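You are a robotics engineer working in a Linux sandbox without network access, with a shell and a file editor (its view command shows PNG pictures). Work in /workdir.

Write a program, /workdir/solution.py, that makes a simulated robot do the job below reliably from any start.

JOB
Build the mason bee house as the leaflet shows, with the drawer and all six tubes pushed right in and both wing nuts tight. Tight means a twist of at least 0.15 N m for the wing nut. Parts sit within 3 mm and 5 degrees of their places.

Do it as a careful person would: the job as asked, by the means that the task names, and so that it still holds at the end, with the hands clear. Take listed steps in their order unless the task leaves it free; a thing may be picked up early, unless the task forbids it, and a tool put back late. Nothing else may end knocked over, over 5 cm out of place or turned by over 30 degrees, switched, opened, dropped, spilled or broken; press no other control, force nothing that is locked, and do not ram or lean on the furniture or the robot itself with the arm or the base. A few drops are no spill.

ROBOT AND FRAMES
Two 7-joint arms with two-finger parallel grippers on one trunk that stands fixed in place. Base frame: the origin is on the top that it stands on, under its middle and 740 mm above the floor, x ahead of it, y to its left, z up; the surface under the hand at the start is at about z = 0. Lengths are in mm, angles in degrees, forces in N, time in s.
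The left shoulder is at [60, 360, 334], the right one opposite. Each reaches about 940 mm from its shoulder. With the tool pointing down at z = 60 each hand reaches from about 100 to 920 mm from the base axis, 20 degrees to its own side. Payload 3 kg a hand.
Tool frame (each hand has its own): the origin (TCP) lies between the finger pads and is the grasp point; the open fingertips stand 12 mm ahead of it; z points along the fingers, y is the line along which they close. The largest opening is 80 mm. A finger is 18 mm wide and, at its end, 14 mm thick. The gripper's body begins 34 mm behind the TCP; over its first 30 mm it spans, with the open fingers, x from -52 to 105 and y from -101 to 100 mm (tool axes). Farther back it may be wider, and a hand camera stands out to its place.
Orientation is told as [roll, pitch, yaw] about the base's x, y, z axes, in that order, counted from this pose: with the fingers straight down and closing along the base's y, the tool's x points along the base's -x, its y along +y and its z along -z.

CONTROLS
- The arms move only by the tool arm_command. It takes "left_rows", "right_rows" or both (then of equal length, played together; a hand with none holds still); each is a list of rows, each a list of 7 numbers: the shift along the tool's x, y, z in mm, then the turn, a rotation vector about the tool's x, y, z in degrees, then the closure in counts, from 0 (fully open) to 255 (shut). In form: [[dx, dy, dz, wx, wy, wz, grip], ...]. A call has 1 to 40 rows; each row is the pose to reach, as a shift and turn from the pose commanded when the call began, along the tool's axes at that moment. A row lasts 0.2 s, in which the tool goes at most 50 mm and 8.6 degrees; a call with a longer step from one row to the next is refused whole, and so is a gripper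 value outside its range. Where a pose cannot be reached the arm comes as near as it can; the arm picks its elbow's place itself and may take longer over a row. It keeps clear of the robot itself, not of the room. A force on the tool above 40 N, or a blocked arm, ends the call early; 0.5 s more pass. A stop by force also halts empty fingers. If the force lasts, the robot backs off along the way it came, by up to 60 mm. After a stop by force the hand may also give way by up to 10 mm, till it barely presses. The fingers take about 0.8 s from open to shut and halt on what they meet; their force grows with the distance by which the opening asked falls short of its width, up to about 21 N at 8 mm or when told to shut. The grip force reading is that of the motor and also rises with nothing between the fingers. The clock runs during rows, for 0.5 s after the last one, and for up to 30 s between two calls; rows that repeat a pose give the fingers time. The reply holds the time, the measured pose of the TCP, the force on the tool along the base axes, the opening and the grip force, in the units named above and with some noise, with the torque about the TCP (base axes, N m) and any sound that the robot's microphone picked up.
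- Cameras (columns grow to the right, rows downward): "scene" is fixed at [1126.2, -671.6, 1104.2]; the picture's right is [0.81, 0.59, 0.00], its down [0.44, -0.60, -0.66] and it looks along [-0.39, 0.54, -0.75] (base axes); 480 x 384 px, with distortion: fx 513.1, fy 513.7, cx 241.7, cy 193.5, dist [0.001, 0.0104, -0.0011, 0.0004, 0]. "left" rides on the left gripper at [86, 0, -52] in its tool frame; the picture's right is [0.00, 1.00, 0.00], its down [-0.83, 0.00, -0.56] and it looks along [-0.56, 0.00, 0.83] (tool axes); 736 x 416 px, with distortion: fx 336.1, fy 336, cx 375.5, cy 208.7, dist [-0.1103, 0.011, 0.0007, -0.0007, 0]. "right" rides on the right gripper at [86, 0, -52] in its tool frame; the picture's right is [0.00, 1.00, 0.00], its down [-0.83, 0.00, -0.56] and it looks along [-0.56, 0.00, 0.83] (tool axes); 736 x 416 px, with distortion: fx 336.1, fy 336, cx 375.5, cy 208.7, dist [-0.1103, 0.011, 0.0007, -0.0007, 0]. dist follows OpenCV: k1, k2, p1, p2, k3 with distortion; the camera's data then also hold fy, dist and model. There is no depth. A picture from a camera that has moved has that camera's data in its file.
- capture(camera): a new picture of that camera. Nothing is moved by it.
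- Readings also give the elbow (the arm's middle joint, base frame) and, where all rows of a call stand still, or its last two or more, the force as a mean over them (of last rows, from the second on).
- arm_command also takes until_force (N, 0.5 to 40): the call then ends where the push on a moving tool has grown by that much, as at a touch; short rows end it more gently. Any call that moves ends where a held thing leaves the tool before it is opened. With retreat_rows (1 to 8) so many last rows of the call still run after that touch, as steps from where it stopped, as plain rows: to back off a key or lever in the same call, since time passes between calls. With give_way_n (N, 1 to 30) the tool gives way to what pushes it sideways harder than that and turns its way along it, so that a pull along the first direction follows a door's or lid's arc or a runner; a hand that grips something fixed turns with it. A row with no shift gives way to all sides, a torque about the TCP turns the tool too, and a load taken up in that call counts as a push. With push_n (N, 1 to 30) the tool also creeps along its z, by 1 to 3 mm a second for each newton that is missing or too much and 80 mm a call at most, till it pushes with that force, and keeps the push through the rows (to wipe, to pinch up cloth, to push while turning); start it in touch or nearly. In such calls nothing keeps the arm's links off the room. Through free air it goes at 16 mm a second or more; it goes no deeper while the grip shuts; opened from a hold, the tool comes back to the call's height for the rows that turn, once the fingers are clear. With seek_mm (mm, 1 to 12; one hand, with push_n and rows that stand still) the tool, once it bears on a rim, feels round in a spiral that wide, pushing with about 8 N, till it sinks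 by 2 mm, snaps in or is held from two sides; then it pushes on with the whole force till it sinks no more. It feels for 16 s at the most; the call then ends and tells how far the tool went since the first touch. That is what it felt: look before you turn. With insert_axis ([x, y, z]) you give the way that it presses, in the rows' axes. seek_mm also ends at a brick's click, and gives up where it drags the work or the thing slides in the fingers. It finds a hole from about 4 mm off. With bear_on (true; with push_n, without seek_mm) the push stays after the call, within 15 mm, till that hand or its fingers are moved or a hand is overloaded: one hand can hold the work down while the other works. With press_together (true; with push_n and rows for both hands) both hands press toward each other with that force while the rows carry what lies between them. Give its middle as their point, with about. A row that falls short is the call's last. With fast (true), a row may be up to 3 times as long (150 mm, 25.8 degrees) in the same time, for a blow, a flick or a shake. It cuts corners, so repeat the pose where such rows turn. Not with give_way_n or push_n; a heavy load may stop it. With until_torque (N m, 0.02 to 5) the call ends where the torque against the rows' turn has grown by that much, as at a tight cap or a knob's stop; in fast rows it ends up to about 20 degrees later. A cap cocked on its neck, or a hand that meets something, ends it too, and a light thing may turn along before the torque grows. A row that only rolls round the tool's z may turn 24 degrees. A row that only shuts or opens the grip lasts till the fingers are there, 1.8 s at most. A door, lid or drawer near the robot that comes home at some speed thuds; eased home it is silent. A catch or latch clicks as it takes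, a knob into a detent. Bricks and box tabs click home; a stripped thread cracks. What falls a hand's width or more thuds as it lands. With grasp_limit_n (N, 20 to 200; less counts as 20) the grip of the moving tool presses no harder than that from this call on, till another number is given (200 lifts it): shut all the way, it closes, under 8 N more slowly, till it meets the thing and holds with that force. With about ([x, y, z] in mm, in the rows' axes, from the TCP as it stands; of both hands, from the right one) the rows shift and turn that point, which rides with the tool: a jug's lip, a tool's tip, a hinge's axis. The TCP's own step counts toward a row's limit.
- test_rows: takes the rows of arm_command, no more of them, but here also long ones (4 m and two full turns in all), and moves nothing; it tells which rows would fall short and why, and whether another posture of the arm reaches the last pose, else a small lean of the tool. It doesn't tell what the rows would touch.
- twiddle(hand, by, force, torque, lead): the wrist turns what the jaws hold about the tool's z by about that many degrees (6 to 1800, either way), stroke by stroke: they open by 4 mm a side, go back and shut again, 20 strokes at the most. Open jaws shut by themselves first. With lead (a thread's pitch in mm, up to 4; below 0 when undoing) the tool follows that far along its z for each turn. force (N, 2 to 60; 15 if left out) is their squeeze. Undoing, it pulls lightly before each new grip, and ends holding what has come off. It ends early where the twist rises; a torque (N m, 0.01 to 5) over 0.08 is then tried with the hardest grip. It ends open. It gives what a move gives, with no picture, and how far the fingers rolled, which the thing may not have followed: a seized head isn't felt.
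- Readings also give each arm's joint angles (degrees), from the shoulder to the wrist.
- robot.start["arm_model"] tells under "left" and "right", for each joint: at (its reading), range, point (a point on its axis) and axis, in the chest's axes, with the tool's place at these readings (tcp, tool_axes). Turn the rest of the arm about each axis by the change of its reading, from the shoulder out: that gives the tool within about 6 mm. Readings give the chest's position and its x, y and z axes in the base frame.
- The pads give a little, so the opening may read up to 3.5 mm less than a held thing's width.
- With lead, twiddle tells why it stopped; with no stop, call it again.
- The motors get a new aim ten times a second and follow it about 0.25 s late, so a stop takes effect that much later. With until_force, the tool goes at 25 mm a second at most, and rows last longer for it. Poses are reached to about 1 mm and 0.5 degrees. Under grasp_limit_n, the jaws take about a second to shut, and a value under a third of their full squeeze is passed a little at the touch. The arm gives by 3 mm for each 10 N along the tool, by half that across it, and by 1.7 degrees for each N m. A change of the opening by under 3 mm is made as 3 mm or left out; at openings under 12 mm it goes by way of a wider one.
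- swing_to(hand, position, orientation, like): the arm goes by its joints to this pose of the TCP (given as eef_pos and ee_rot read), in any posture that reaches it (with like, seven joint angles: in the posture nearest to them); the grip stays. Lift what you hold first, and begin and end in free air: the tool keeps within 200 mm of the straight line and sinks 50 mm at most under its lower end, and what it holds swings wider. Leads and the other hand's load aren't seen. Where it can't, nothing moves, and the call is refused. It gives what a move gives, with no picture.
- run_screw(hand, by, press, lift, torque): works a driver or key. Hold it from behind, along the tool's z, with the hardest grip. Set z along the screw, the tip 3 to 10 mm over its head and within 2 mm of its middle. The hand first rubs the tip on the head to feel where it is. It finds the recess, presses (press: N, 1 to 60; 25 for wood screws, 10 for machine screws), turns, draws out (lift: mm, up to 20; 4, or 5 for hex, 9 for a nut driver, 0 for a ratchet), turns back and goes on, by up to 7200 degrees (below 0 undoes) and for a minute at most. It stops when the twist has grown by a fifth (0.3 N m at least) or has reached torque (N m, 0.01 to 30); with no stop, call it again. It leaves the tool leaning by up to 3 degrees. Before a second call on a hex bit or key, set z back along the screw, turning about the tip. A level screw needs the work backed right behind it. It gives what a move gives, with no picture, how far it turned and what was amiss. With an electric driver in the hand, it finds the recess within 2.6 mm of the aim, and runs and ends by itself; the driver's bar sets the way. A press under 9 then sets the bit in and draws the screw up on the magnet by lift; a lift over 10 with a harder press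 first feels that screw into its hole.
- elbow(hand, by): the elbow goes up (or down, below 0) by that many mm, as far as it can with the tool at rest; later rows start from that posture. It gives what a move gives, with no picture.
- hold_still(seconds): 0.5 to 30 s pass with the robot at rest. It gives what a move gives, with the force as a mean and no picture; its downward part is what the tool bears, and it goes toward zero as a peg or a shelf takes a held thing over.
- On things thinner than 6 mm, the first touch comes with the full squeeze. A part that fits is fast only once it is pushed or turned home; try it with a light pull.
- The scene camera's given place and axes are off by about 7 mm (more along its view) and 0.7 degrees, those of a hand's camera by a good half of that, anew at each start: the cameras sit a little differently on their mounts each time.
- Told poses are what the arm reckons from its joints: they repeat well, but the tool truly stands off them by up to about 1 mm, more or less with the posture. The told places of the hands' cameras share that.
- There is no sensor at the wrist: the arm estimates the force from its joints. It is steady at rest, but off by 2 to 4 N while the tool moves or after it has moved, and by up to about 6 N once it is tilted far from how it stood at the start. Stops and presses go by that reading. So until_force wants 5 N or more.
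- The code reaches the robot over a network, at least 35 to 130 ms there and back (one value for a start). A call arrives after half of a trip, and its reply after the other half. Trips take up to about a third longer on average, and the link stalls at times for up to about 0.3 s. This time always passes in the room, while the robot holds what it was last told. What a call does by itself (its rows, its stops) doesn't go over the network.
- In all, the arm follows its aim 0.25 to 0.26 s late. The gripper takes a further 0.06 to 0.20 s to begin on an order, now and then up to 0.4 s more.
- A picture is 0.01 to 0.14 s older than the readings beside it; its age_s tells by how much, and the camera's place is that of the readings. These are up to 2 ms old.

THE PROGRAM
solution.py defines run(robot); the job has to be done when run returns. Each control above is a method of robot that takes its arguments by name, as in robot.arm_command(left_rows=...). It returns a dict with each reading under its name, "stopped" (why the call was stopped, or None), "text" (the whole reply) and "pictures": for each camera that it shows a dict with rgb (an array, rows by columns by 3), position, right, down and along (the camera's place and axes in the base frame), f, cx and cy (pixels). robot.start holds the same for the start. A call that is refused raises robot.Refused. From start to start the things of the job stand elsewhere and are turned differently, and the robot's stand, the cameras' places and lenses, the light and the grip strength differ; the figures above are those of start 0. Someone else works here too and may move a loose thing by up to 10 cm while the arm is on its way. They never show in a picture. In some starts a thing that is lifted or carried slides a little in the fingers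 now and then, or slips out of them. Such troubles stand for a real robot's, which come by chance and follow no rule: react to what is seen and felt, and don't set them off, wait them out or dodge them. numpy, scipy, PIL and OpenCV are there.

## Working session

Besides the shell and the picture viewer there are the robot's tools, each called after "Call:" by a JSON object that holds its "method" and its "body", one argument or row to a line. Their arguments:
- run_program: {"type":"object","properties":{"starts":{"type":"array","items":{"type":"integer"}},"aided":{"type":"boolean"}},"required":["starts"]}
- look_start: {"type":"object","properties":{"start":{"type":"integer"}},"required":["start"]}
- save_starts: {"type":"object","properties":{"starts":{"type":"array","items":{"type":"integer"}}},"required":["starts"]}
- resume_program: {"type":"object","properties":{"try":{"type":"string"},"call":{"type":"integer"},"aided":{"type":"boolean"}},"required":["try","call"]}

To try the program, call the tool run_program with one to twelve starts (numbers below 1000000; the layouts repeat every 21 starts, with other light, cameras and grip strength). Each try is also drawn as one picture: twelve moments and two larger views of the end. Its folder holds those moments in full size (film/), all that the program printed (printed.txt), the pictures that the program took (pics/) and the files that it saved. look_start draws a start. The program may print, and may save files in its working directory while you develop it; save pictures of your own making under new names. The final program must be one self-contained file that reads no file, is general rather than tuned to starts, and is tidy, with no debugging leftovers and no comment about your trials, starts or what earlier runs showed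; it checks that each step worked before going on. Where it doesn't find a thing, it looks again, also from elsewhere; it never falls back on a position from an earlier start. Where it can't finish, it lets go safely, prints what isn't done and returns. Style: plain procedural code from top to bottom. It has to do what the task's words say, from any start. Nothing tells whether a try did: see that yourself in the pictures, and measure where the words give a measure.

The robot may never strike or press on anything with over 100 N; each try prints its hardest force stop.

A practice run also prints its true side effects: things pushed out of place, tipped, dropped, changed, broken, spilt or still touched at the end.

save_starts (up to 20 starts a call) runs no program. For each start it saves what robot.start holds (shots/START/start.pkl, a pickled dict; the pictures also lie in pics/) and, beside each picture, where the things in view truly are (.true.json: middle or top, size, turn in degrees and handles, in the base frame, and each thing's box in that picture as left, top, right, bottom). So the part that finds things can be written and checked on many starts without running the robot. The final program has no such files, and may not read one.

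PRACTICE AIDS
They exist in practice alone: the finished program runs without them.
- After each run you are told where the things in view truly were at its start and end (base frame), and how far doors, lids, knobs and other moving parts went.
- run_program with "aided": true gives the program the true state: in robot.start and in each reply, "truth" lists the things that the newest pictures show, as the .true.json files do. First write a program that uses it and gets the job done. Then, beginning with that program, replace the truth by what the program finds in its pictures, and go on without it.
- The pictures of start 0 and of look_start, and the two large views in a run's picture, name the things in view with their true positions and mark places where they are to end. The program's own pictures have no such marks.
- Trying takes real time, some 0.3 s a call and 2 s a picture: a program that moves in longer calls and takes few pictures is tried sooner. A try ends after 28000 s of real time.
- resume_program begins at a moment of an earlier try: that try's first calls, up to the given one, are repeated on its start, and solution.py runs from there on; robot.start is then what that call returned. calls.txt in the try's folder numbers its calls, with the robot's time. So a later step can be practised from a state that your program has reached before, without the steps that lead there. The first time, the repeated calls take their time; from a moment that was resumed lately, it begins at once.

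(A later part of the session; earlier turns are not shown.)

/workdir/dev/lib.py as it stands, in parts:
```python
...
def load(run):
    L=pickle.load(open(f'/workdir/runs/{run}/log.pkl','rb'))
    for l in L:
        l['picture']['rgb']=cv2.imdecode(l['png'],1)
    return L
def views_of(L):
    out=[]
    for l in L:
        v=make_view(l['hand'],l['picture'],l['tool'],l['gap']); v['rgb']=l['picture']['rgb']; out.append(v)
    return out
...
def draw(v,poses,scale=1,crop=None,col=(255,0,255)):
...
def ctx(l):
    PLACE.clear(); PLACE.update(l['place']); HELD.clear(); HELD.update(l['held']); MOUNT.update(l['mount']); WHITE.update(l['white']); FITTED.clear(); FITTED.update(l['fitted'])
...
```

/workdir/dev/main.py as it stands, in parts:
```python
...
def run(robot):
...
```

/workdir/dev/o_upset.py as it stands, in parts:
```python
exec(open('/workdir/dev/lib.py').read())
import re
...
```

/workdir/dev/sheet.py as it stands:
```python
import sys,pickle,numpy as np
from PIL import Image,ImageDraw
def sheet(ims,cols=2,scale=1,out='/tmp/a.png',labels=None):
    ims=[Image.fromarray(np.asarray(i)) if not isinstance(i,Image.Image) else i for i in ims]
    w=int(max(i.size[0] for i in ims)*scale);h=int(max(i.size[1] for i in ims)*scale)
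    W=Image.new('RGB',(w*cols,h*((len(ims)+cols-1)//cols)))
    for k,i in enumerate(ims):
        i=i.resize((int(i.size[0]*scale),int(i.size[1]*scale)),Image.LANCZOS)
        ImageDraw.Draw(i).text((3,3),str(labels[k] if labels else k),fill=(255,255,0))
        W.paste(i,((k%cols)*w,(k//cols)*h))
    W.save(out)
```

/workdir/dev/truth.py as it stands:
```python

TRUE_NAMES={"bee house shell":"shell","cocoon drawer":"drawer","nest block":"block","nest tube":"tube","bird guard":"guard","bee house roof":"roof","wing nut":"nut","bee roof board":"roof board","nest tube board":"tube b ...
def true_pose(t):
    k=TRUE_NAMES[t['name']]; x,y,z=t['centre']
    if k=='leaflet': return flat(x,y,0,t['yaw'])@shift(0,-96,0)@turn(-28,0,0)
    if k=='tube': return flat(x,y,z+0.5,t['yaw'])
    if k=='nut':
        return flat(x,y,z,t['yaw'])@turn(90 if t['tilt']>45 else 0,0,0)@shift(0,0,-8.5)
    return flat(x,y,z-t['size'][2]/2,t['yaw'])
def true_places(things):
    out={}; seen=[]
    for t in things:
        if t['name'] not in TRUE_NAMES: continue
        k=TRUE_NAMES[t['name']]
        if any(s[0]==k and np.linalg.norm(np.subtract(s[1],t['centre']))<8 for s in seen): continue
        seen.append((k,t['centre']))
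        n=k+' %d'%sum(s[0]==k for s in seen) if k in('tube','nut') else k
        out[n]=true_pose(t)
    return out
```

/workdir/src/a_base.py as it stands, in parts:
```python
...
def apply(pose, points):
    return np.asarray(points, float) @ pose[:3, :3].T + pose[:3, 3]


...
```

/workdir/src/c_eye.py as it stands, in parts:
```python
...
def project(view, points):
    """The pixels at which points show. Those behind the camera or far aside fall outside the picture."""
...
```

```bash
cd /workdir && grep -o -h "passed its limit at [0-9]* N" runs/04*/moves.txt | sort | uniq -c; grep -H "passed its limit" runs/04[2-5]*/moves.txt | cut -c6-150;  sed -n '/MARK guard/,$p' runs/045_start156/full.txt | grep -v "  roll" | cut -c1-140 | sed -n '71,130p'; echo;  sed -n '/MARK nut 1/,$p' runs/045_start166/full.txt | grep -v "  roll" | cut -c1-140 | head -30
```

```text
      1 passed its limit at 110 N
     58 passed its limit at 40 N
      3 passed its limit at 41 N
      4 passed its limit at 42 N
      5 passed its limit at 43 N
      6 passed its limit at 44 N
      3 passed its limit at 45 N
     10 passed its limit at 46 N
     16 passed its limit at 47 N
     20 passed its limit at 48 N
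     19 passed its limit at 49 N
     29 passed its limit at 50 N
     16 passed its limit at 51 N
     18 passed its limit at 52 N
      9 passed its limit at 53 N
     10 passed its limit at 54 N
     11 passed its limit at 55 N
     14 passed its limit at 56 N
     10 passed its limit at 57 N
      8 passed its limit at 58 N
      9 passed its limit at 59 N
      4 passed its limit at 60 N
     10 passed its limit at 61 N
     12 passed its limit at 62 N
      8 passed its limit at 63 N
      6 passed its limit at 64 N
      8 passed its limit at 65 N
      5 passed its limit at 66 N
      6 passed its limit at 67 N
      6 passed its limit at 68 N
      6 passed its limit at 69 N
      5 passed its limit at 70 N
      4 passed its limit at 71 N
      1 passed its limit at 72 N
      1 passed its limit at 74 N
      3 passed its limit at 75 N
      2 passed its limit at 76 N
      1 passed its limit at 77 N
      3 passed its limit at 78 N
      1 passed its limit at 79 N
      2 passed its limit at 80 N
      1 passed its limit at 81 N
      1 passed its limit at 82 N
      2 passed its limit at 83 N
      1 passed its limit at 85 N
      1 passed its limit at 87 N
      1 passed its limit at 93 N
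044_start145/moves.txt:c191 arm_c l False [561.9, 560.4, 189.2] [-1.0, 18.3, -0.4] q[-20, 18, 0, 114, -6, 66, -17] F[1.1, 0.9, -0.4] g79.9  ['sto
044_start146/moves.txt:c92 arm_c r False [309.5, -216.5, 17.6] [-0.4, -24.7, 129.3] q[34, 15, -6, 160, 72, 27, -172] F[2.2, -2.0, 0.4] g14.4  ['s
044_start146/moves.txt:c905 arm_c l False [434.2, 506.9, 264.6] [1.3, 0.0, -0.1] q[-20, -20, -2, 151, -2, 49, -19] F[-1.4, -0.4, 2.6] g76.4  ['st
044_start146/moves.txt:c906 swing l False [435.4, 507.9, 263.5] [2.8, -0.4, -5.0] q[-19, -20, -2, 152, -4, 47, -23] F[-1.6, -2.6, 0.9] g76.0 [-27
044_start146/moves.txt:c907 arm_c l False [447.4, 508.3, 259.8] [6.3, -1.1, 8.4] q[-22, -18, 2, 150, -7, 46, -6] F[-0.3, 2.3, 0.6] g75.7  ['stopp
044_start146/moves.txt:c908 arm_c l False [447.8, 507.4, 258.6] [7.3, -2.2, 5.4] q[-21, -19, 2, 152, -8, 44, -8] F[-2.8, -1.8, 1.7] g79.6  ['stop
044_start146/moves.txt:c909 arm_c l False [448.3, 507.2, 258.2] [7.2, -2.3, 5.8] q[-21, -19, 2, 152, -8, 44, -7] F[-2.6, 0.1, 0.6] g79.6  ['stopp
044_start146/moves.txt:c910 swing l False [450.1, 506.9, 258.4] [6.8, -4.8, 5.2] q[-22, -20, 2, 153, -7, 40, -9] F[-0.3, 1.4, 0.5] g80.0 [-26, -6
044_start146/moves.txt:c911 swing l False [450.7, 507.6, 258.7] [7.0, -4.1, 1.6] q[-21, -19, 2, 153, -8, 41, -12] F[-0.9, -0.3, -0.1] g79.6 [-33,
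044_start146/moves.txt:c912 swing l False [450.2, 507.8, 259.2] [7.0, -4.0, 0.3] q[-21, -20, 1, 153, -8, 41, -14] F[-1.8, -1.8, 1.7] g79.6 [-37, 
044_start146/moves.txt:c913 swing l False [458.6, 514.1, 249.3] [15.1, -7.4, 14.1] q[-23, -17, 5, 153, -22, 38, 14] F[10.5, -9.8, 14.9] g77.2 [-2
044_start146/moves.txt:c914 swing l False [462.9, 513.3, 252.4] [13.8, -3.7, -0.5] q[-22, -17, 4, 152, -18, 38, -5] F[-1.9, -0.9, 1.1] g76.0 [-24
044_start146/moves.txt:c915 swing l False [463.5, 514.3, 251.8] [14.1, -2.1, -3.1] q[-21, -16, 3, 151, -18, 39, -7] F[-1.4, 1.5, -0.6] g72.5 [-38
044_start146/moves.txt:c916 swing l False [460.0, 515.2, 252.7] [14.6, -0.2, -6.4] q[-22, -16, 4, 151, -19, 40, -10] F[-2.6, -4.7, 3.7] g71.8 [-5
044_start146/moves.txt:c920 swing l False [468.0, 495.5, 202.7] [24.1, -1.6, -0.9] q[-16, -9, 2, 152, -41, 36, 19] F[-1.0, -1.0, -0.3] g67.5 [-20
044_start146/moves.txt:c923 arm_c l False [469.0, 494.7, 199.6] [23.6, -2.0, -1.2] q[-16, -9, 1, 152, -41, 35, 19] F[-0.2, 1.0, -0.1] g80.0  ['st
044_start146/moves.txt:c924 arm_c l False [468.6, 494.5, 199.2] [23.9, -1.5, -4.7] q[-16, -9, 1, 153, -42, 34, 16] F[-0.8, 0.0, -0.6] g80.0  ['st
044_start146/moves.txt:c925 arm_c l False [474.4, 497.1, 191.7] [24.8, -5.6, 15.1] q[-16, -5, 3, 149, -41, 39, 37] F[-0.6, 0.1, -0.7] g80.0  ['st
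044_start146/moves.txt:c926 arm_c l False [473.7, 496.9, 189.9] [24.6, -5.5, 12.0] q[-16, -6, 3, 150, -43, 37, 35] F[-2.2, 1.7, 0.9] g80.0  ['sto
044_start146/moves.txt:c927 swing l False [467.6, 490.0, 184.4] [19.9, -3.4, 9.4] q[-15, -6, 1, 152, -36, 35, 26] F[-1.0, 0.9, 0.6] g80.0 [-26, -
044_start146/moves.txt:c928 swing l False [466.6, 491.8, 183.8] [21.7, -0.5, 3.9] q[-15, -6, 1, 151, -38, 36, 21] F[0.1, 2.3, -0.4] g80.0 [-33, 1
044_start146/moves.txt:c929 swing l False [461.8, 492.7, 183.7] [22.2, 0.9, 0.3] q[-15, -6, 1, 152, -39, 36, 18] F[-0.7, 1.2, 0.6] g80.0 [-37, 4,
044_start146/moves.txt:c930 swing l False [463.9, 492.7, 182.9] [22.2, 3.9, -5.0] q[-14, -6, 1, 151, -38, 37, 12] F[-0.8, 1.6, -1.5] g80.0 [-24, 
044_start146/moves.txt:c931 arm_c l False [464.1, 492.9, 182.9] [22.2, 3.7, -7.7] q[-15, -6, 1, 152, -40, 36, 10] F[-0.7, -0.2, -1.2] g80.0  ['st
044_start146/moves.txt:c932 swing l False [460.8, 494.8, 182.7] [23.2, 5.4, -9.0] q[-15, -6, 1, 152, -41, 37, 10] F[-0.6, 0.9, -0.1] g80.0 [-51, 
044_start146/moves.txt:c933 arm_c l False [489.4, 507.8, 181.3] [9.9, 7.9, -49.6] q[-13, -3, -5, 149, -23, 30, -48] F[-0.2, 1.2, -0.3] g80.0  ['s
044_start146/moves.txt:c936 arm_c l False [484.0, 507.6, 176.4] [10.7, 10.0, -53.5] q[-13, -3, -5, 150, -28, 28, -48] F[-0.4, 0.2, -0.5] g30.4  [
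044_start146/moves.txt:c938 arm_c l False [480.2, 533.2, 157.9] [10.6, 10.0, -26.8] q[-13, 2, -7, 146, -26, 34, -26] F[0.6, 1.6, -1.1] g80.0  ['s
044_start146/moves.txt:c939 arm_c l False [471.8, 537.1, 150.7] [8.6, 8.2, -55.0] q[-15, 1, -8, 151, -25, 23, -56] F[-2.4, 1.7, 1.3] g80.0  ['sto
044_start146/moves.txt:c940 swing l False [480.3, 538.5, 149.4] [9.0, 10.1, -28.6] q[-13, 4, -8, 145, -24, 33, -30] F[-0.4, 1.7, -1.1] g80.0 [-28
044_start146/moves.txt:c941 arm_c l False [477.7, 541.4, 146.3] [9.2, 9.4, -41.9] q[-14, 3, -8, 148, -27, 27, -41] F[-1.5, 1.5, -0.5] g80.0  ['st
044_start146/moves.txt:c942 swing l False [484.5, 541.8, 145.1] [9.2, 11.4, -20.6] q[-12, 6, -8, 142, -23, 36, -22] F[-0.6, 1.2, -0.9] g80.0 [-28
044_start146/moves.txt:c943 arm_c l False [481.8, 540.8, 146.2] [8.2, 11.0, -20.0] q[-12, 6, -8, 143, -21, 37, -24] F[0.0, 0.5, 0.1] g80.0  ['sto
044_start146/moves.txt:c944 arm_c l False [483.4, 543.1, 146.9] [7.5, 10.0, -36.1] q[-14, 5, -8, 145, -23, 32, -39] F[-0.1, 1.3, -0.6] g80.0  ['s
044_start146/moves.txt:c945 arm_c l False [479.7, 542.0, 146.8] [6.8, 9.5, -40.0] q[-14, 4, -8, 146, -22, 30, -43] F[-1.8, 2.0, -0.1] g80.0  ['st
044_start146/moves.txt:c946 arm_c l False [478.6, 535.2, 148.1] [7.1, 10.5, -25.1] q[-13, 4, -7, 144, -21, 36, -29] F[0.0, 0.7, 0.0] g80.0  ['sto
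044_start146/moves.txt:c947 arm_c l False [478.3, 532.0, 150.2] [8.7, 8.9, -44.0] q[-14, 2, -7, 148, -25, 28, -44] F[-2.0, 0.9, 0.0] g80.0  ['sto
044_start146/moves.txt:c948 arm_c l False [478.3, 533.2, 148.9] [6.6, 9.6, -47.5] q[-14, 3, -7, 147, -23, 29, -49] F[-0.5, 0.4, -0.6] g80.0  ['st
044_start146/moves.txt:c949 swing l False [471.0, 540.9, 149.2] [6.2, 10.7, -47.6] q[-15, 2, -8, 148, -24, 30, -49] F[0.0, 0.8, -0.6] g80.0 [-52,
044_start146/moves.txt:c950 swing l False [465.7, 523.3, 158.2] [10.4, 9.1, -33.3] q[-13, -1, -7, 150, -28, 31, -30] F[0.5, 1.1, -0.4] g80.0 [-20
044_start146/moves.txt:c951 arm_c l False [476.5, 526.9, 160.6] [6.0, 7.5, -51.9] q[-14, 0, -7, 149, -19, 29, -57] F[-1.3, 0.5, -0.4] g80.0  ['st
044_start146/moves.txt:c954 arm_c l False [478.9, 537.6, 154.8] [6.6, 10.2, -31.5] q[-12, 3, -8, 145, -21, 35, -36] F[-0.9, 0.3, -0.4] g80.0  ['s
044_start146/moves.txt:c955 arm_c l False [473.1, 537.0, 150.9] [7.2, 9.9, -50.8] q[-14, 2, -8, 149, -25, 28, -52] F[-0.6, 2.7, -0.5] g80.0  ['st
044_start146/moves.txt:c956 swing l False [481.0, 537.8, 149.2] [8.3, 10.7, -22.9] q[-12, 5, -8, 144, -22, 36, -26] F[0.1, 0.5, -1.0] g80.0 [-28,
044_start146/moves.txt:c957 arm_c l False [478.7, 541.7, 145.2] [8.6, 10.4, -37.6] q[-13, 4, -9, 146, -26, 30, -38] F[-0.4, 1.1, -0.9] g80.0  ['s
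044_start146/moves.txt:c958 swing l False [483.5, 541.8, 145.1] [8.4, 11.1, -20.4] q[-12, 6, -9, 142, -22, 37, -24] F[0.2, 1.5, 0.3] g80.0 [-28, 
044_start146/moves.txt:c959 arm_c l False [481.6, 540.6, 145.7] [7.5, 11.5, -19.9] q[-12, 6, -9, 142, -20, 38, -24] F[-1.2, 1.3, -1.6] g80.0  ['s
044_start146/moves.txt:c960 arm_c l False [483.1, 543.9, 146.2] [6.7, 10.5, -35.1] q[-13, 5, -8, 144, -22, 33, -39] F[0.2, 1.8, -0.1] g80.0  ['st
044_start146/moves.txt:c961 arm_c l False [478.4, 542.9, 146.6] [6.6, 10.5, -39.8] q[-14, 4, -8, 146, -23, 32, -42] F[-0.9, 1.6, -0.3] g80.0  ['s
044_start146/moves.txt:c962 arm_c l False [478.1, 535.7, 147.9] [5.7, 12.0, -24.4] q[-12, 5, -8, 143, -19, 38, -29] F[0.4, 1.9, -0.6] g80.0  ['st
044_start146/moves.txt:c963 arm_c l False [479.1, 534.5, 148.3] [6.0, 10.1, -43.9] q[-13, 3, -8, 146, -22, 31, -46] F[-0.1, 1.5, -0.5] g80.0  ['s
044_start146/moves.txt:c964 arm_c l False [478.7, 533.2, 148.2] [6.3, 10.1, -46.9] q[-13, 3, -8, 147, -23, 30, -48] F[-2.4, 0.8, 0.7] g80.0  ['st
044_start146/moves.txt:c965 swing l False [470.3, 541.2, 148.9] [5.6, 10.8, -46.8] q[-14, 2, -8, 147, -23, 31, -49] F[-1.0, 0.0, -0.7] g80.0 [-52
044_start146/moves.txt:c966 swing l False [462.7, 514.8, 161.0] [10.8, 10.9, -26.1] q[-12, -1, -6, 149, -27, 35, -22] F[-1.7, 1.2, 0.1] g80.0 [-2
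044_start146/moves.txt:c967 arm_c l False [479.8, 521.6, 165.2] [7.2, 7.6, -49.8] q[-12, -1, -8, 149, -20, 29, -53] F[-0.6, 1.4, -0.2] g80.0  ['s
044_start146/moves.txt:c970 swing l False [467.3, 531.2, 179.7] [4.7, 7.9, -43.5] q[-13, -3, -8, 148, -17, 35, -51] F[-1.7, 1.9, -1.5] g80.0 [-35
044_start146/moves.txt:c971 swing l False [468.8, 537.8, 185.3] [5.2, 8.9, -50.6] q[-13, -4, -8, 148, -19, 35, -58] F[-0.9, 1.2, 0.8] g80.0 [-33,
044_start146/moves.txt:c972 arm_c l False [483.8, 525.4, 206.1] [5.5, 7.8, -11.2] q[-13, -3, -6, 142, -12, 46, -21] F[0.1, 1.0, -0.3] g80.0  ['st
044_start146/moves.txt:c973 swing l False [481.9, 536.0, 213.4] [3.7, 7.9, -18.6] q[-13, -3, -7, 141, -12, 47, -31] F[1.1, 0.8, -0.9] g80.0 [-40,
044_start146/moves.txt:c974 arm_c l False [482.6, 531.8, 215.7] [3.0, 8.0, -14.9] q[-13, -3, -7, 140, -10, 48, -28] F[1.7, 1.0, -1.7] g80.0  ['st
044_start146/moves.txt:c975 swing l False [486.7, 535.4, 224.6] [0.9, 6.5, -38.0] q[-13, -4, -8, 141, -9, 47, -52] F[-1.1, 2.0, -0.5] g80.0 [-24,
044_start146/moves.txt:c976 swing l False [474.6, 538.1, 233.1] [0.3, 5.5, -36.6] q[-13, -7, -9, 142, -8, 48, -53] F[6.3, -1.8, -5.4] g80.0 [-51,
044_start146/moves.txt:c977 swing l False [501.2, 568.2, 245.7] [-3.8, 6.0, -52.2] q[-13, -1, -11, 132, -6, 54, -72] F[0.4, 0.5, -0.2] g80.0 [-39
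044_start146/moves.txt:c978 swing l False [501.2, 567.9, 245.9] [-4.0, 5.7, -52.7] q[-13, -1, -11, 132, -6, 54, -73] F[-0.8, 1.0, -0.7] g80.0 [-5
044_start146/moves.txt:c985 swing l False [527.5, 711.8, 286.9] [2.8, -15.7, -131.3] q[-39, 18, 1, 100, 5, 78, -171] F[7.0, -0.3, -1.2] g72.9 [-6
044_start146/moves.txt:c987 arm_c l False [528.2, 711.3, 289.6] [2.5, -15.2, -132.5] q[-39, 17, 1, 100, 5, 78, -172] F[7.2, 4.2, -0.7] g79.6  ['s
044_start146/moves.txt:c988 swing l False [525.7, 682.6, 282.5] [0.8, -14.3, -138.1] q[-38, 14, 2, 105, 2, 75, -174] F[2.3, 2.6, 0.0] g80.0 [-14,
044_start146/moves.txt:c989 arm_c l False [524.6, 680.9, 284.4] [1.1, -14.4, -139.4] q[-38, 14, 2, 106, 2, 75, -175] F[1.8, 2.8, 0.2] g80.0  ['st
044_start146/moves.txt:c990 arm_c l False [524.8, 679.6, 284.9] [1.0, -14.1, -138.6] q[-37, 13, 2, 106, 2, 75, -174] F[2.9, 3.2, 0.0] g80.0  ['st
044_start146/moves.txt:c991 swing l False [521.3, 637.7, 268.6] [-0.1, -15.7, -144.8] q[-35, 11, 4, 111, 0, 73, -176] F[0.5, 0.4, -0.2] g80.0 [-1
044_start146/moves.txt:c993 swing l False [525.3, 629.1, 281.2] [-1.4, -13.2, -137.8] q[-34, 9, 4, 113, 1, 72, -168] F[0.4, 0.2, -3.1] g80.0 [-16
044_start146/moves.txt:c999 arm_c l False [524.6, 628.3, 282.0] [-1.9, -12.1, -138.5] q[-34, 8, 4, 114, 0, 70, -169] F[0.4, 2.7, -0.9] g80.0  ['s
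044_start146/moves.txt:c1000 arm_c l False [522.2, 624.9, 281.7] [-2.1, -11.0, -142.6] q[-34, 7, 4, 116, -1, 69, -172] F[-1.3, 2.3, -1.9] g80.0  
044_start146/moves.txt:c1001 arm_c l False [521.5, 625.2, 282.0] [-1.9, -10.6, -143.5] q[-34, 6, 4, 116, -1, 68, -173] F[0.8, 3.7, -0.1] g80.0  [
044_start146/moves.txt:c1002 arm_c l False [521.7, 625.7, 283.2] [-1.2, -10.3, -143.1] q[-34, 6, 4, 116, 0, 68, -173] F[3.6, 4.0, 0.6] g80.0  ['s
044_start146/moves.txt:c1003 swing l False [514.2, 576.9, 261.7] [-2.9, -12.8, -153.7] q[-31, 4, 6, 122, -3, 67, -177] F[-0.5, 2.4, -0.1] g80.0 [
044_start146/moves.txt:c1006 arm_c l False [513.7, 576.4, 261.8] [-2.9, -10.9, -154.1] q[-31, 3, 6, 124, -3, 64, -177] F[2.0, 2.3, -1.9] g80.0  [
044_start146/moves.txt:c1007 swing l False [510.4, 566.9, 260.2] [-3.7, -9.9, -158.1] q[-30, 1, 7, 126, -5, 62, -179] F[-0.9, 0.5, -1.4] g80.0 [-
044_start146/moves.txt:c1008 arm_c l False [510.7, 567.9, 261.0] [-3.4, -9.1, -157.5] q[-30, 1, 7, 127, -4, 61, -179] F[0.6, 3.7, -1.2] g80.0  ['
044_start146/moves.txt:c1009 swing l False [508.8, 555.7, 260.2] [-3.7, -10.0, -159.7] q[-29, 0, 7, 128, -5, 62, -180] F[0.6, 2.0, 0.3] g80.0 [-8
044_start146/moves.txt:c1011 swing l False [512.3, 553.3, 264.8] [-3.6, -8.8, -155.7] q[-29, 0, 7, 128, -4, 62, -176] F[-1.9, 1.8, -2.2] g80.0 [-
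044_start146/moves.txt:c1017 arm_c l False [511.9, 553.1, 264.8] [-4.0, -8.8, -156.0] q[-29, 0, 7, 128, -4, 62, -176] F[-1.4, 0.7, 0.0] g80.0  ['
044_start146/moves.txt:c1018 arm_c l False [508.8, 550.0, 264.5] [-4.1, -8.0, -159.6] q[-29, -1, 7, 129, -5, 60, -179] F[1.1, 1.8, -1.4] g80.0  [
044_start146/moves.txt:c1019 arm_c l False [509.5, 551.0, 265.1] [-3.8, -8.2, -158.9] q[-29, -1, 7, 129, -4, 61, -179] F[-1.4, 1.5, -2.0] g80.0  
044_start146/moves.txt:c1020 swing l False [505.3, 529.9, 258.6] [-4.7, -10.2, -163.8] q[-27, -2, 8, 130, -6, 61, -180] F[-0.3, 1.9, -0.8] g80.0 
044_start146/moves.txt:c1023 arm_c l False [505.4, 529.5, 259.0] [-5.1, -8.6, -164.4] q[-27, -2, 8, 132, -6, 59, -180] F[-1.6, 1.7, -1.4] g80.0  
044_start146/moves.txt:c1024 arm_c l False [502.0, 528.2, 258.9] [-5.1, -7.2, -167.0] q[-27, -4, 8, 133, -6, 57, -183] F[0.3, 1.5, -0.4] g80.0  [
044_start146/moves.txt:c1025 arm_c l False [503.5, 530.7, 260.1] [-4.4, -7.2, -165.2] q[-27, -4, 7, 133, -5, 58, -182] F[2.8, 3.4, 0.0] g80.0  ['
044_start146/moves.txt:c1026 swing l False [504.5, 532.4, 260.7] [-4.0, -6.5, -164.0] q[-27, -4, 7, 133, -5, 57, -181] F[1.8, 2.1, -0.5] g80.0 [-
044_start146/moves.txt:c1027 arm_c l False [502.1, 528.6, 258.9] [-4.7, -8.5, -167.2] q[-26, -3, 7, 132, -6, 59, -183] F[-0.1, 2.0, 0.8] g80.0  [
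044_start146/moves.txt:c1029 swing l False [505.9, 528.7, 263.1] [-4.3, -6.4, -163.1] q[-26, -4, 7, 133, -5, 57, -180] F[0.2, 1.9, -0.4] g80.0 [-
044_start146/moves.txt:c1035 arm_c l False [505.9, 530.5, 260.8] [-4.4, -6.9, -162.8] q[-26, -3, 7, 132, -5, 58, -180] F[0.8, 2.3, -0.5] g80.0  [
044_start146/moves.txt:c1036 arm_c l False [502.4, 528.6, 261.2] [-4.8, -6.2, -166.6] q[-26, -5, 7, 134, -6, 56, -183] F[0.7, 3.4, -0.4] g80.0  [
< truncated lines 141-356 >
...e [514.3, 547.2, 140.3] [-4.9, 4.1, -75.1] q[-21, 11, -1, 136, -7, 38, -91] F[0.0, 1.7, 0.7] g80.0  ['st
044_start146/moves.txt:c2573 swing l False [523.2, 550.6, 140.8] [-6.3, 3.2, -69.0] q[-21, 13, -1, 133, -5, 41, -87] F[0.5, 0.5, 0.8] g80.0 [-25,
044_start146/moves.txt:c2574 arm_c l False [512.9, 539.8, 137.1] [-5.7, 4.9, -99.4] q[-21, 10, 1, 138, -13, 35, -109] F[0.9, 1.5, 1.6] g80.0  ['s
044_start146/moves.txt:c2575 arm_c l False [504.6, 543.0, 138.7] [-3.6, 2.2, -90.6] q[-23, 9, 1, 139, -6, 34, -107] F[0.8, 1.9, 1.8] g80.0  ['sto
044_start146/moves.txt:c2576 arm_c l False [507.6, 544.1, 138.8] [-3.8, 1.7, -94.4] q[-23, 9, 2, 139, -6, 35, -111] F[0.2, 0.9, 1.5] g80.0  ['sto
044_start146/moves.txt:c2577 arm_c l False [506.3, 547.6, 139.0] [-5.9, 2.3, -89.1] q[-23, 10, 1, 137, -7, 38, -105] F[-0.3, 0.7, 1.1] g80.0  ['s
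044_start146/moves.txt:c2578 arm_c l False [510.1, 543.1, 141.9] [-5.3, 0.3, -77.8] q[-23, 10, 1, 136, -2, 39, -98] F[-0.1, 2.1, 2.1] g80.0  ['st
044_start146/moves.txt:c2579 arm_c l False [516.3, 537.6, 142.7] [-5.5, 0.2, -99.5] q[-23, 10, 3, 136, -6, 38, -116] F[1.0, 1.8, 0.4] g80.0  ['st
044_start146/moves.txt:c2580 arm_c l False [505.0, 537.9, 145.5] [-4.9, -1.1, -93.0] q[-24, 9, 2, 138, -2, 38, -113] F[1.5, 3.4, 1.8] g80.0  ['st
044_start146/moves.txt:c2581 arm_c l False [509.0, 539.0, 146.2] [-3.9, -1.4, -95.3] q[-24, 9, 3, 138, -2, 38, -116] F[0.6, 1.6, 0.3] g80.0  ['st
044_start146/moves.txt:c2582 arm_c l False [507.2, 540.7, 146.5] [-5.4, -1.1, -93.1] q[-24, 9, 2, 137, -3, 39, -113] F[1.3, 1.6, 0.4] g80.0  ['st
044_start146/moves.txt:c2583 swing l False [505.4, 534.6, 153.4] [-6.3, 1.7, -80.6] q[-22, 8, 1, 137, -5, 41, -98] F[1.6, 0.0, 2.3] g80.0 [-16, -
044_start146/moves.txt:c2584 arm_c l False [532.0, 532.3, 157.2] [-9.1, -2.9, -100.4] q[-23, 12, 3, 130, -4, 48, -118] F[2.6, 2.5, 0.5] g80.0  ['
044_start146/moves.txt:c2587 arm_c l False [524.2, 543.8, 148.0] [-9.5, -0.4, -68.7] q[-22, 13, 0, 130, 0, 46, -91] F[0.6, 1.7, -0.2] g80.0  ['st
044_start146/moves.txt:c2588 arm_c l False [507.7, 545.6, 138.2] [-4.9, 3.2, -97.5] q[-22, 10, 1, 138, -9, 35, -111] F[0.1, 2.0, 0.8] g80.0  ['st
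044_start146/moves.txt:c2589 swing l False [516.4, 547.2, 138.6] [-5.0, 2.7, -74.3] q[-21, 11, -1, 135, -5, 38, -92] F[0.9, 1.9, 1.3] g80.0 [-25,
044_start146/moves.txt:c2590 arm_c l False [516.6, 549.1, 138.3] [-4.9, 3.6, -73.6] q[-21, 12, -1, 135, -6, 38, -90] F[0.5, 1.9, 1.5] g80.0  ['st
044_start146/moves.txt:c2591 swing l False [523.9, 550.7, 138.9] [-6.3, 3.1, -68.8] q[-21, 13, -1, 132, -4, 41, -87] F[-0.3, 1.6, 0.9] g80.0 [-25
044_start146/moves.txt:c2592 arm_c l False [513.2, 538.6, 136.2] [-5.7, 5.3, -99.3] q[-21, 10, 1, 138, -13, 35, -108] F[1.9, -1.4, 0.7] g80.0  ['
044_start146/moves.txt:c2593 arm_c l False [504.4, 541.8, 137.9] [-6.9, 1.7, -83.2] q[-22, 10, 1, 137, -6, 39, -100] F[5.2, 0.1, 0.2] g80.0  ['st
044_start146/moves.txt:c2594 arm_c l False [508.1, 546.7, 140.4] [-4.8, 1.7, -89.9] q[-23, 10, 1, 138, -6, 37, -107] F[1.0, 1.2, 2.0] g80.0  ['st
044_start146/moves.txt:c2595 arm_c l False [507.5, 547.5, 140.1] [-6.1, 1.2, -86.3] q[-23, 10, 1, 136, -5, 39, -104] F[1.9, 0.8, 1.9] g80.0  ['st
044_start146/moves.txt:c2596 arm_c l False [511.7, 544.7, 143.3] [-6.4, -0.8, -77.5] q[-23, 11, 1, 135, -1, 41, -99] F[1.7, 1.0, 1.0] g80.0  ['st
044_start146/moves.txt:c2597 arm_c l False [518.1, 540.8, 142.8] [-5.6, -0.1, -97.2] q[-23, 11, 2, 135, -5, 39, -114] F[0.6, 1.1, 0.1] g80.0  ['s
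044_start146/moves.txt:c2598 arm_c l False [508.1, 540.6, 145.2] [-5.0, -1.5, -92.3] q[-24, 9, 2, 137, -2, 39, -113] F[0.5, 1.6, 0.4] g80.0  ['st
044_start146/moves.txt:c2599 arm_c l False [510.2, 541.2, 145.4] [-4.3, -0.9, -93.5] q[-24, 9, 2, 137, -2, 38, -114] F[-0.1, 0.6, 2.9] g80.0  ['s
044_start146/moves.txt:c2600 arm_c l False [507.6, 541.8, 146.5] [-5.4, -1.0, -91.1] q[-24, 9, 2, 137, -2, 39, -111] F[1.1, 0.3, 0.9] g80.0  ['st
044_start146/moves.txt:c2601 swing l False [508.1, 535.5, 152.2] [-7.6, 1.0, -80.9] q[-22, 9, 1, 136, -4, 43, -99] F[3.7, 1.8, 2.5] g80.0 [-16, -
044_start146/moves.txt:c2602 arm_c l False [533.8, 533.3, 157.5] [-8.9, -2.0, -100.6] q[-23, 12, 3, 130, -5, 47, -117] F[0.2, 0.8, 1.3] g80.0  ['
044_start146/moves.txt:c2614 swing l False [575.9, 560.3, 128.5] [-1.9, 0.2, -34.0] q[-23, 20, 1, 125, 1, 37, -56] F[2.3, 2.0, -2.0] g80.0 [-24, 
044_start146/moves.txt:c2615 arm_c l False [564.3, 550.0, 127.2] [-1.6, 2.5, -44.2] q[-22, 18, 2, 128, -4, 37, -62] F[-0.3, 0.0, 0.7] g80.0  ['st
044_start146/moves.txt:c2616 swing l False [569.9, 554.6, 128.5] [-4.4, 1.2, -41.5] q[-24, 19, 2, 125, 0, 40, -63] F[2.1, 2.9, 0.5] g80.0 [-24, 1
044_start146/moves.txt:c2621 swing l False [546.9, 553.7, 138.0] [-2.1, 0.4, -60.4] q[-26, 15, 5, 131, -2, 36, -80] F[0.5, 3.2, 2.4] g80.0 [-21, 
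044_start146/moves.txt:c2622 swing l False [552.8, 542.2, 138.7] [-4.8, 2.7, -95.2] q[-21, 15, 2, 130, -8, 38, -108] F[0.0, 5.6, 2.6] g80.0 [-22,
044_start146/moves.txt:c2623 arm_c l False [520.4, 545.6, 145.8] [-1.6, -2.9, -79.5] q[-24, 10, 2, 137, 4, 36, -105] F[0.8, 1.9, 0.2] g80.0  ['st
044_start146/moves.txt:c2624 arm_c l False [525.8, 546.8, 146.3] [-1.5, -2.7, -82.4] q[-25, 11, 2, 136, 3, 36, -107] F[0.1, 2.3, 0.6] g80.0  ['st
044_start146/moves.txt:c2625 arm_c l False [524.2, 548.0, 146.8] [-2.5, -2.4, -80.9] q[-24, 11, 2, 135, 2, 37, -105] F[0.7, 1.0, 2.0] g80.0  ['st
044_start146/moves.txt:c2626 swing l False [523.8, 540.9, 151.1] [-3.5, -0.4, -71.2] q[-22, 10, 1, 135, 0, 38, -93] F[-0.7, 1.9, 1.4] g80.0 [-14,
044_start146/moves.txt:c2627 arm_c l False [557.5, 537.2, 156.5] [-6.1, -2.7, -96.5] q[-23, 15, 4, 127, -2, 46, -115] F[-0.5, 1.7, 1.3] g80.0  ['
044_start146/moves.txt:c2630 arm_c l False [544.5, 549.0, 144.3] [-6.8, -0.5, -58.1] q[-21, 15, -1, 128, 3, 43, -82] F[0.9, 3.2, 0.2] g80.0  ['st
044_start146/moves.txt:c2631 arm_c l False [526.1, 544.2, 135.0] [-3.3, 3.6, -96.6] q[-22, 12, 1, 136, -9, 34, -110] F[-0.1, 3.8, 0.0] g80.0  ['s
044_start146/moves.txt:c2632 swing l False [535.3, 546.6, 134.5] [-4.5, 2.6, -66.9] q[-24, 14, 3, 132, -5, 39, -84] F[1.9, 2.3, 1.5] g80.0 [-24, 
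044_start146/moves.txt:c2633 arm_c l False [533.6, 546.8, 134.8] [-1.8, 3.4, -65.5] q[-23, 13, 2, 134, -7, 35, -81] F[1.4, -0.4, 2.4] g80.0  ['st
044_start146/moves.txt:c2634 swing l False [543.1, 551.5, 136.4] [-5.1, 2.2, -62.5] q[-24, 15, 3, 130, -4, 40, -81] F[1.6, 2.7, 0.6] g80.0 [-24, 
044_start146/moves.txt:c2635 swing l False [531.2, 541.0, 132.7] [-2.7, 3.1, -98.3] q[-23, 12, 3, 136, -8, 33, -112] F[1.0, 2.5, 0.6] g80.0 [-28,
044_start146/moves.txt:c2639 swing l False [525.0, 544.0, 141.0] [-2.0, -1.5, -73.2] q[-24, 11, 2, 136, 2, 35, -96] F[-0.2, -0.3, 1.1] g80.0 [-21
044_start146/moves.txt:c2640 arm_c l False [534.3, 537.5, 141.1] [-2.8, -0.9, -97.6] q[-25, 12, 4, 134, -2, 37, -116] F[-0.5, 1.8, -0.1] g80.0  [
044_start146/moves.txt:c2641 arm_c l False [513.0, 537.1, 146.2] [-2.3, -3.3, -84.2] q[-26, 9, 4, 138, 3, 36, -109] F[0.1, 1.4, 0.3] g80.0  ['har
044_start146/moves.txt:c2642 arm_c l False [518.5, 541.8, 147.9] [-2.3, -3.3, -86.2] q[-26, 10, 4, 136, 3, 37, -111] F[-0.6, 2.4, 1.2] g80.0  ['h
044_start146/moves.txt:c2643 arm_c l False [517.7, 544.1, 148.3] [-3.2, -2.7, -83.7] q[-26, 10, 3, 136, 2, 38, -108] F[0.7, 0.6, 0.7] g80.0  ['ha
044_start146/moves.txt:c2644 swing l False [518.4, 537.0, 152.8] [-5.0, -0.4, -73.3] q[-24, 9, 2, 135, 0, 40, -94] F[1.1, 2.1, -0.3] g80.0 [-14, 
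044_start146/moves.txt:c2645 swing l False [557.6, 536.6, 156.8] [-9.0, -2.6, -98.1] q[-24, 16, 5, 124, -4, 49, -114] F[0.0, 2.6, 0.9] g80.0 [-18
044_start146/moves.txt:c2648 arm_c l False [537.8, 535.0, 156.2] [-9.3, -2.6, -98.8] q[-24, 13, 5, 128, -4, 48, -115] F[1.9, 2.0, 1.0] g80.0  ['h
044_start146/moves.txt:c2649 swing l False [528.4, 537.4, 157.7] [-9.2, -2.8, -97.0] q[-25, 12, 4, 130, -4, 48, -115] F[0.5, 2.5, 2.3] g80.0 [-56
044_start146/moves.txt:c2650 arm_c l False [515.5, 528.6, 156.7] [-10.6, -2.7, -104.0] q[-24, 10, 5, 132, -6, 48, -119] F[0.1, 0.3, 0.8] g80.0  [
044_start146/moves.txt:c2651 arm_c l False [507.7, 529.0, 157.2] [-11.2, -3.0, -104.2] q[-25, 10, 5, 133, -6, 48, -120] F[-0.3, 0.3, -0.7] g80.0 
044_start146/moves.txt:c2652 swing l False [502.4, 531.9, 157.7] [-11.8, -2.7, -102.3] q[-25, 9, 5, 134, -6, 49, -118] F[0.4, 2.4, 0.1] g80.0 [-7
044_start146/moves.txt:c2653 arm_c l False [490.0, 521.3, 157.0] [-13.7, -2.7, -112.8] q[-24, 7, 6, 136, -10, 49, -124] F[0.2, 1.0, 0.9] g80.0  [
044_start146/moves.txt:c2656 arm_c l False [475.2, 524.2, 156.3] [-13.1, -3.9, -113.9] q[-25, 6, 5, 139, -9, 48, -127] F[0.0, 3.1, 0.1] g80.0  ['
044_start146/moves.txt:c2657 swing l False [463.3, 529.4, 156.9] [-13.1, -3.3, -110.7] q[-26, 4, 5, 140, -9, 48, -125] F[0.7, 1.9, 0.7] g80.0 [-5
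044_start146/moves.txt:c2658 arm_c l False [430.8, 527.6, 157.9] [-11.1, -7.5, -132.9] q[-26, -1, 4, 147, -10, 46, -148] F[-0.3, -4.2, 6.5] g73.7
044_start146/moves.txt:c2659 arm_c l False [430.8, 525.8, 158.6] [-10.1, -7.6, -132.9] q[-26, -1, 4, 147, -8, 45, -150] F[2.0, -0.8, 0.9] g78.0  
044_start146/moves.txt:c2660 swing l False [428.9, 527.9, 159.3] [-11.6, -7.8, -131.6] q[-26, -1, 4, 146, -10, 47, -147] F[1.8, 0.6, 1.1] g74.9 [
044_start146/moves.txt:c2662 arm_c l False [422.6, 522.9, 160.4] [-10.1, -10.5, -139.2] q[-26, -2, 4, 147, -8, 48, -156] F[0.1, 2.8, 1.2] g76.8  
044_start146/moves.txt:c2665 arm_c l False [459.6, 526.5, 156.6] [-9.7, -4.1, -115.9] q[-25, 2, 4, 143, -6, 44, -133] F[0.2, 0.6, 0.3] g79.6  ['h
044_start146/moves.txt:c2666 arm_c l False [479.2, 524.9, 152.4] [-8.2, -1.9, -114.8] q[-24, 5, 4, 142, -7, 41, -130] F[0.1, 1.6, 0.5] g79.6  ['h
044_start146/moves.txt:c2667 swing l False [541.2, 539.6, 152.3] [-7.7, 3.9, -57.2] q[-20, 14, 0, 128, -3, 46, -75] F[0.5, 0.5, 0.5] g79.6 [-17, 
044_start147/moves.txt:c86 arm_c r False [542.0, -110.1, 17.2] [0.0, -22.0, 76.1] q[17, 34, 13, 127, 62, 10, -110] F[-2.3, -3.2, 4.0] g8.9  ['sto
044_start148/moves.txt:c547 arm_c r False [504.7, -113.7, 24.8] [0.1, -22.0, 83.7] q[17, 30, 14, 133, 64, 12, -118] F[3.0, -2.6, 5.5] g11.5  ['st
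045_start154/moves.txt:c99 arm_c r False [515.7, -148.3, 17.7] [-0.4, -25.3, 92.1] q[21, 30, 3, 132, 69, 23, -134] F[-1.4, -0.3, 2.1] g8.8  ['sto
045_start156/moves.txt:c619 arm_c r False [404.7, -184.9, 25.8] [-0.1, -21.8, 117.8] q[14, 20, 11, 149, 56, 22, -148] F[2.0, -2.3, 4.2] g8.8  ['s
  v121 roof (-0.1,-1.2,-0.5|0.1 -0.1 -0.2) 0.75
  v122 roof (0.1,-0.4,0.1|0.3 0.6 -0.0) 0.89
  v121-122 nut 1 r25 (417.2,-75.5,152.9|0.0 0.0 14.4) 0.59 0.80
find_again(nut 1) -> True c826
  STOP c832 left [537.3, 29.7, 161.6] F[-2.5, -1.1, 2.5]  the force on the tool changed by 
steady left True c833
  v123 roof (-0.1,0.8,-0.0|-0.1 -0.4 0.1) 0.65
  v124 roof (0.4,0.2,-0.3|-0.2 0.6 -0.0) 0.73
  v123-124 nut 1 r3 (417.5,-75.2,152.7|0.0 0.0 13.3) 0.51 0.74
seen_on(right,nut 1) -> True c839
  STOP c917 right [418.0, -75.8, 161.8] F[1.9, -1.1, 1.3]  the torque grew by the amount ask
  v125 roof (-0.5,1.1,-0.4|0.1 -0.3 -0.2) 0.76
  v126 roof (0.8,0.4,0.4|-0.2 0.1 -0.0) 0.58
  v125-126 nut 1 r3 (416.8,-74.9,146.8|0.0 0.0 165.0) 0.41 0.76
seen_on(right,nut 1) -> True c927
turn_down(right,nut 1) -> True c927
turn_on(nut 1) -> True c929
  v127 roof (0.3,-0.0,-0.0|0.0 0.0 0.3) 0.80
MARK nut 1 call=935 t=1426.2
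  v128-129 nut 2 r25 (510.2,-185.2,8.0|0.0 0.0 92.5) 0.42 0.77
find_again(nut 2) -> True c942
plan_place nut 2 (510.2,-185.2,8.0|0.0 0.0 92.5) -> None 0s
plan_place nut 2 (510.2,-185.2,8.0|0.0 0.0 92.5) -> (511.9,-223.3,8.0|0.0 0.0 32.3) right lift 10 33s
  v130-130 nut 2 r7 (510.3,-183.8,8.0|0.0 0.0 93.1) 0.41 0.48
  v130 nut 2 (1.5,-0.1,0.0|0.0 0.0 0.6) 0.48
  v131-131 nut 2 r7 (511.7,-222.8,8.0|0.0 0.0 27.1) 0.57 0.74
  v131 nut 2 (0.2,0.5,0.0|0.0 0.0 -5.1) 0.74
move(nut 2,right) -> True c961
  v132-132 nut 2 r7 (511.2,-222.6,8.0|0.0 0.0 28.1) 0.55 0.63
  v132 nut 2 (-0.4,0.4,0.0|0.0 0.0 1.0) 0.63
  v133 roof (-0.6,-0.0,0.4|0.1 -0.3 -0.4) 0.84
  STOP c986 right [440.1, -137.1, 160.0] F[1.8, -0.6, 1.1]  the force on the tool changed by 
stand_up(nut 2) -> False c988
  v134 roof (-1.2,-0.0,-0.0|-0.1 -0.7 -0.2) 0.53
  v135 roof (0.8,-1.2,-0.3|0.4 0.4 0.2) 0.74
  v134-135 nut 2 r25 (440.2,-137.8,147.4|0.0 0.0 10.3) 0.64 0.82
find_again(nut 2) -> True c995
  v136-136 nut 2 r7 (439.4,-138.2,146.2|0.0 0.0 10.6) 0.55 0.91
  v136 nut 2 (-0.8,-0.2,-1.2|0.0 0.0 0.3) 0.91
  v137 held nut 2 (-0.0,0.2,0.4|-0.0 0.0 0.4) 0.53
  v137 roof (0.0,0.8,0.5|-0.2 -0.3 -0.0) 0.77
  STOP c1019 right [429.6, -149.9, 159.7] F[1.6, -1.5, 3.2]  the force on the tool changed by 
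steady right True c1020
  v138 held nut 2 (-0.1,-0.1,-0.1|0.0 0.0 0.3) 0.60
  v138 roof (-0.1,0.4,0.2|0.0 0.0 0.1) 0.70
  STOP c1035 left [549.2, -42.8, 168.8] F[-0.3, 1.1, 0.8]  the force on the tool changed by 
  STOP c1036 left [546.7, -39.7, 164.0] F[1.3, 1.0, 0.9]  it sank and bears again, or is he
set_on(left) -> True c1038
  v139 roof (-1.5,-1.2,-0.2|0.1 0.1 1.3) 0.70
  v140 roof (-0.3,4.7,0.4|-0.2 -0.1 -0.0) 0.66
  v139-140 nut 2 r3 (546.8,-40.0,152.6|0.0 0.0 135.0) 0.49 0.80
seen_on(left,nut 2) -> True c1044
  STOP c1122 left [547.2, -40.2, 162.5] F[-0.9, -0.1, 0.2]  the torque grew by the amount ask
  v141 roof (0.9,-0.5,0.4|-0.1 -0.3 -0.8) 0.65
  v142 roof (-0.2,-0.5,-0.5|0.1 0.2 0.1) 0.65
  v141-142 nut 2 r3 (547.8,-41.2,146.9|0.0 0.0 87.7) 0.39 0.78
seen_on(left,nut 2) -> True c1133
turn_down(left,nut 2) -> True c1133
  v143 roof (0.5,0.2,-0.5|0.2 -0.1 -0.4) 0.81
MARK nut 2 call=1139 t=1812.6

MARK nut 1 call=853 t=1231.5
  v107-108 nut 2 r25 (515.8,-206.9,8.0|0.0 0.0 89.7) 0.58 0.83
find_again(nut 2) -> True c864
  v109-109 nut 2 r7 (515.7,-206.4,8.0|0.0 0.0 90.1) 0.55 0.80
  v109 nut 2 (0.5,0.1,0.0|0.0 0.0 0.4) 0.80
  v110 roof (-0.1,0.2,0.4|-0.1 -0.5 -0.3) 0.80
stand_up(nut 2) -> False c893
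  v111 roof (0.2,-0.1,-0.2|-0.1 0.1 0.0) 0.76
  v112 roof (-0.2,0.5,-0.1|-0.0 -0.0 -0.0) 0.89
  v111-112 nut 2 r25 (441.7,-133.8,147.7|0.0 0.0 13.7) 0.64 0.84
find_again(nut 2) -> True c900
  v113-113 nut 2 r7 (441.1,-134.2,147.0|0.0 0.0 47.3) 0.44 0.67
  v113 nut 2 (-0.7,-0.2,-0.7|0.0 0.0 33.6) 0.67
  v114 held nut 2 LOST(0.0,0.0,0.0|0.0 0.0 0.0) 0.33
set_on(left) -> False c919
put_back left nut 2 c920
  v115 roof (0.2,-0.4,0.1|0.1 -0.0 0.0) 0.77
  v116 roof (-0.2,0.3,-0.2|-0.1 -0.0 0.1) 0.89
  v115-116 nut 2 r25 (441.7,-133.8,147.2|0.0 0.0 24.9) 0.64 0.84
find_again(nut 2) -> True c932
  v117-117 nut 2 r7 (440.7,-134.1,146.4|0.0 0.0 25.8) 0.46 0.84
  v117 nut 2 (-1.0,0.1,-0.8|0.0 0.0 0.9) 0.84
  v118 held nut 2 (-0.1,0.2,0.6|0.0 0.0 1.4) 0.81
  v118 roof (-0.8,-0.3,0.6|0.1 -0.0 0.1) 0.80
  STOP c956 right [434.5, -147.9, 160.0] F[1.1, -1.2, -0.4]  the force on the tool changed by 
steady right True c957
  v119 held nut 2 (-0.1,0.0,-0.0|-0.0 0.0 -0.9) 0.75
  v119 roof (0.1,0.1,-0.1|0.1 -0.1 0.0) 0.76
  STOP c972 left [548.9, -34.1, 166.4] F[0.2, 0.1, 2.2]  the force on the tool changed by 
set_on(left) -> True c974
```

```bash
cd /workdir && cat > /tmp/a.py <<'E'
exec(open('/workdir/dev/lib.py').read())
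def crop(run,i,n,L={}):
    if run not in L: L[run]=load(run)
    l=L[run][i]; nx=L[run][i+1]; ctx(l); v=views_of([l])[0]
    p=l['tool']@l['held'][l['hand']][1] if l['hand'] in l['held'] else l['place'].get(n,nx['place'].get(n))
    c=project(v,apply(p,(0,0,8)))
    im=draw(v,{},scale=3,crop=(c[0]-62,c[1]-55,124,110)); im=im.copy(); cv2.putText(im,f'{run[-3:]} {i}',(5,20),0,0.7,(255,255,0),2); return im
ims=[crop('045_start156',i,'nut 2') for i in (95,96,97,100)]+[crop('045_start156',i,'nut 1') for i in (119,120)]+[crop('045_start166',114,'nut 2'),crop('045_start159',122,'nut 1')]
cv2.imwrite('/tmp/o.png',np.vstack([np.hstack(ims[:4]),np.hstack(ims[4:])])[...,::-1])
E
python /tmp/a.py
```

```text
Traceback (most recent call last):
  File "/tmp/a.py", line 8, in <module>
    ims=[crop('045_start156',i,'nut 2') for i in (95,96,97,100)]+[crop('045_start156',i,'nut 1') for i in (119,120)]+[crop('045_start166',114,'nut 2'),crop('045_start159',122,'nut 1')]
         ~~~~^^^^^^^^^^^^^^^^^^^^^^^^^^
  File "/tmp/a.py", line 6, in crop
    c=project(v,apply(p,(0,0,8)))
                ~~~~~^^^^^^^^^^^
  File "/workdir/src/a_base.py", line 58, in apply
    return np.asarray(points, float) @ pose[:3, :3].T + pose[:3, 3]
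                                       ~~~~^^^^^^^^
TypeError: 'NoneType' object is not subscriptable
```

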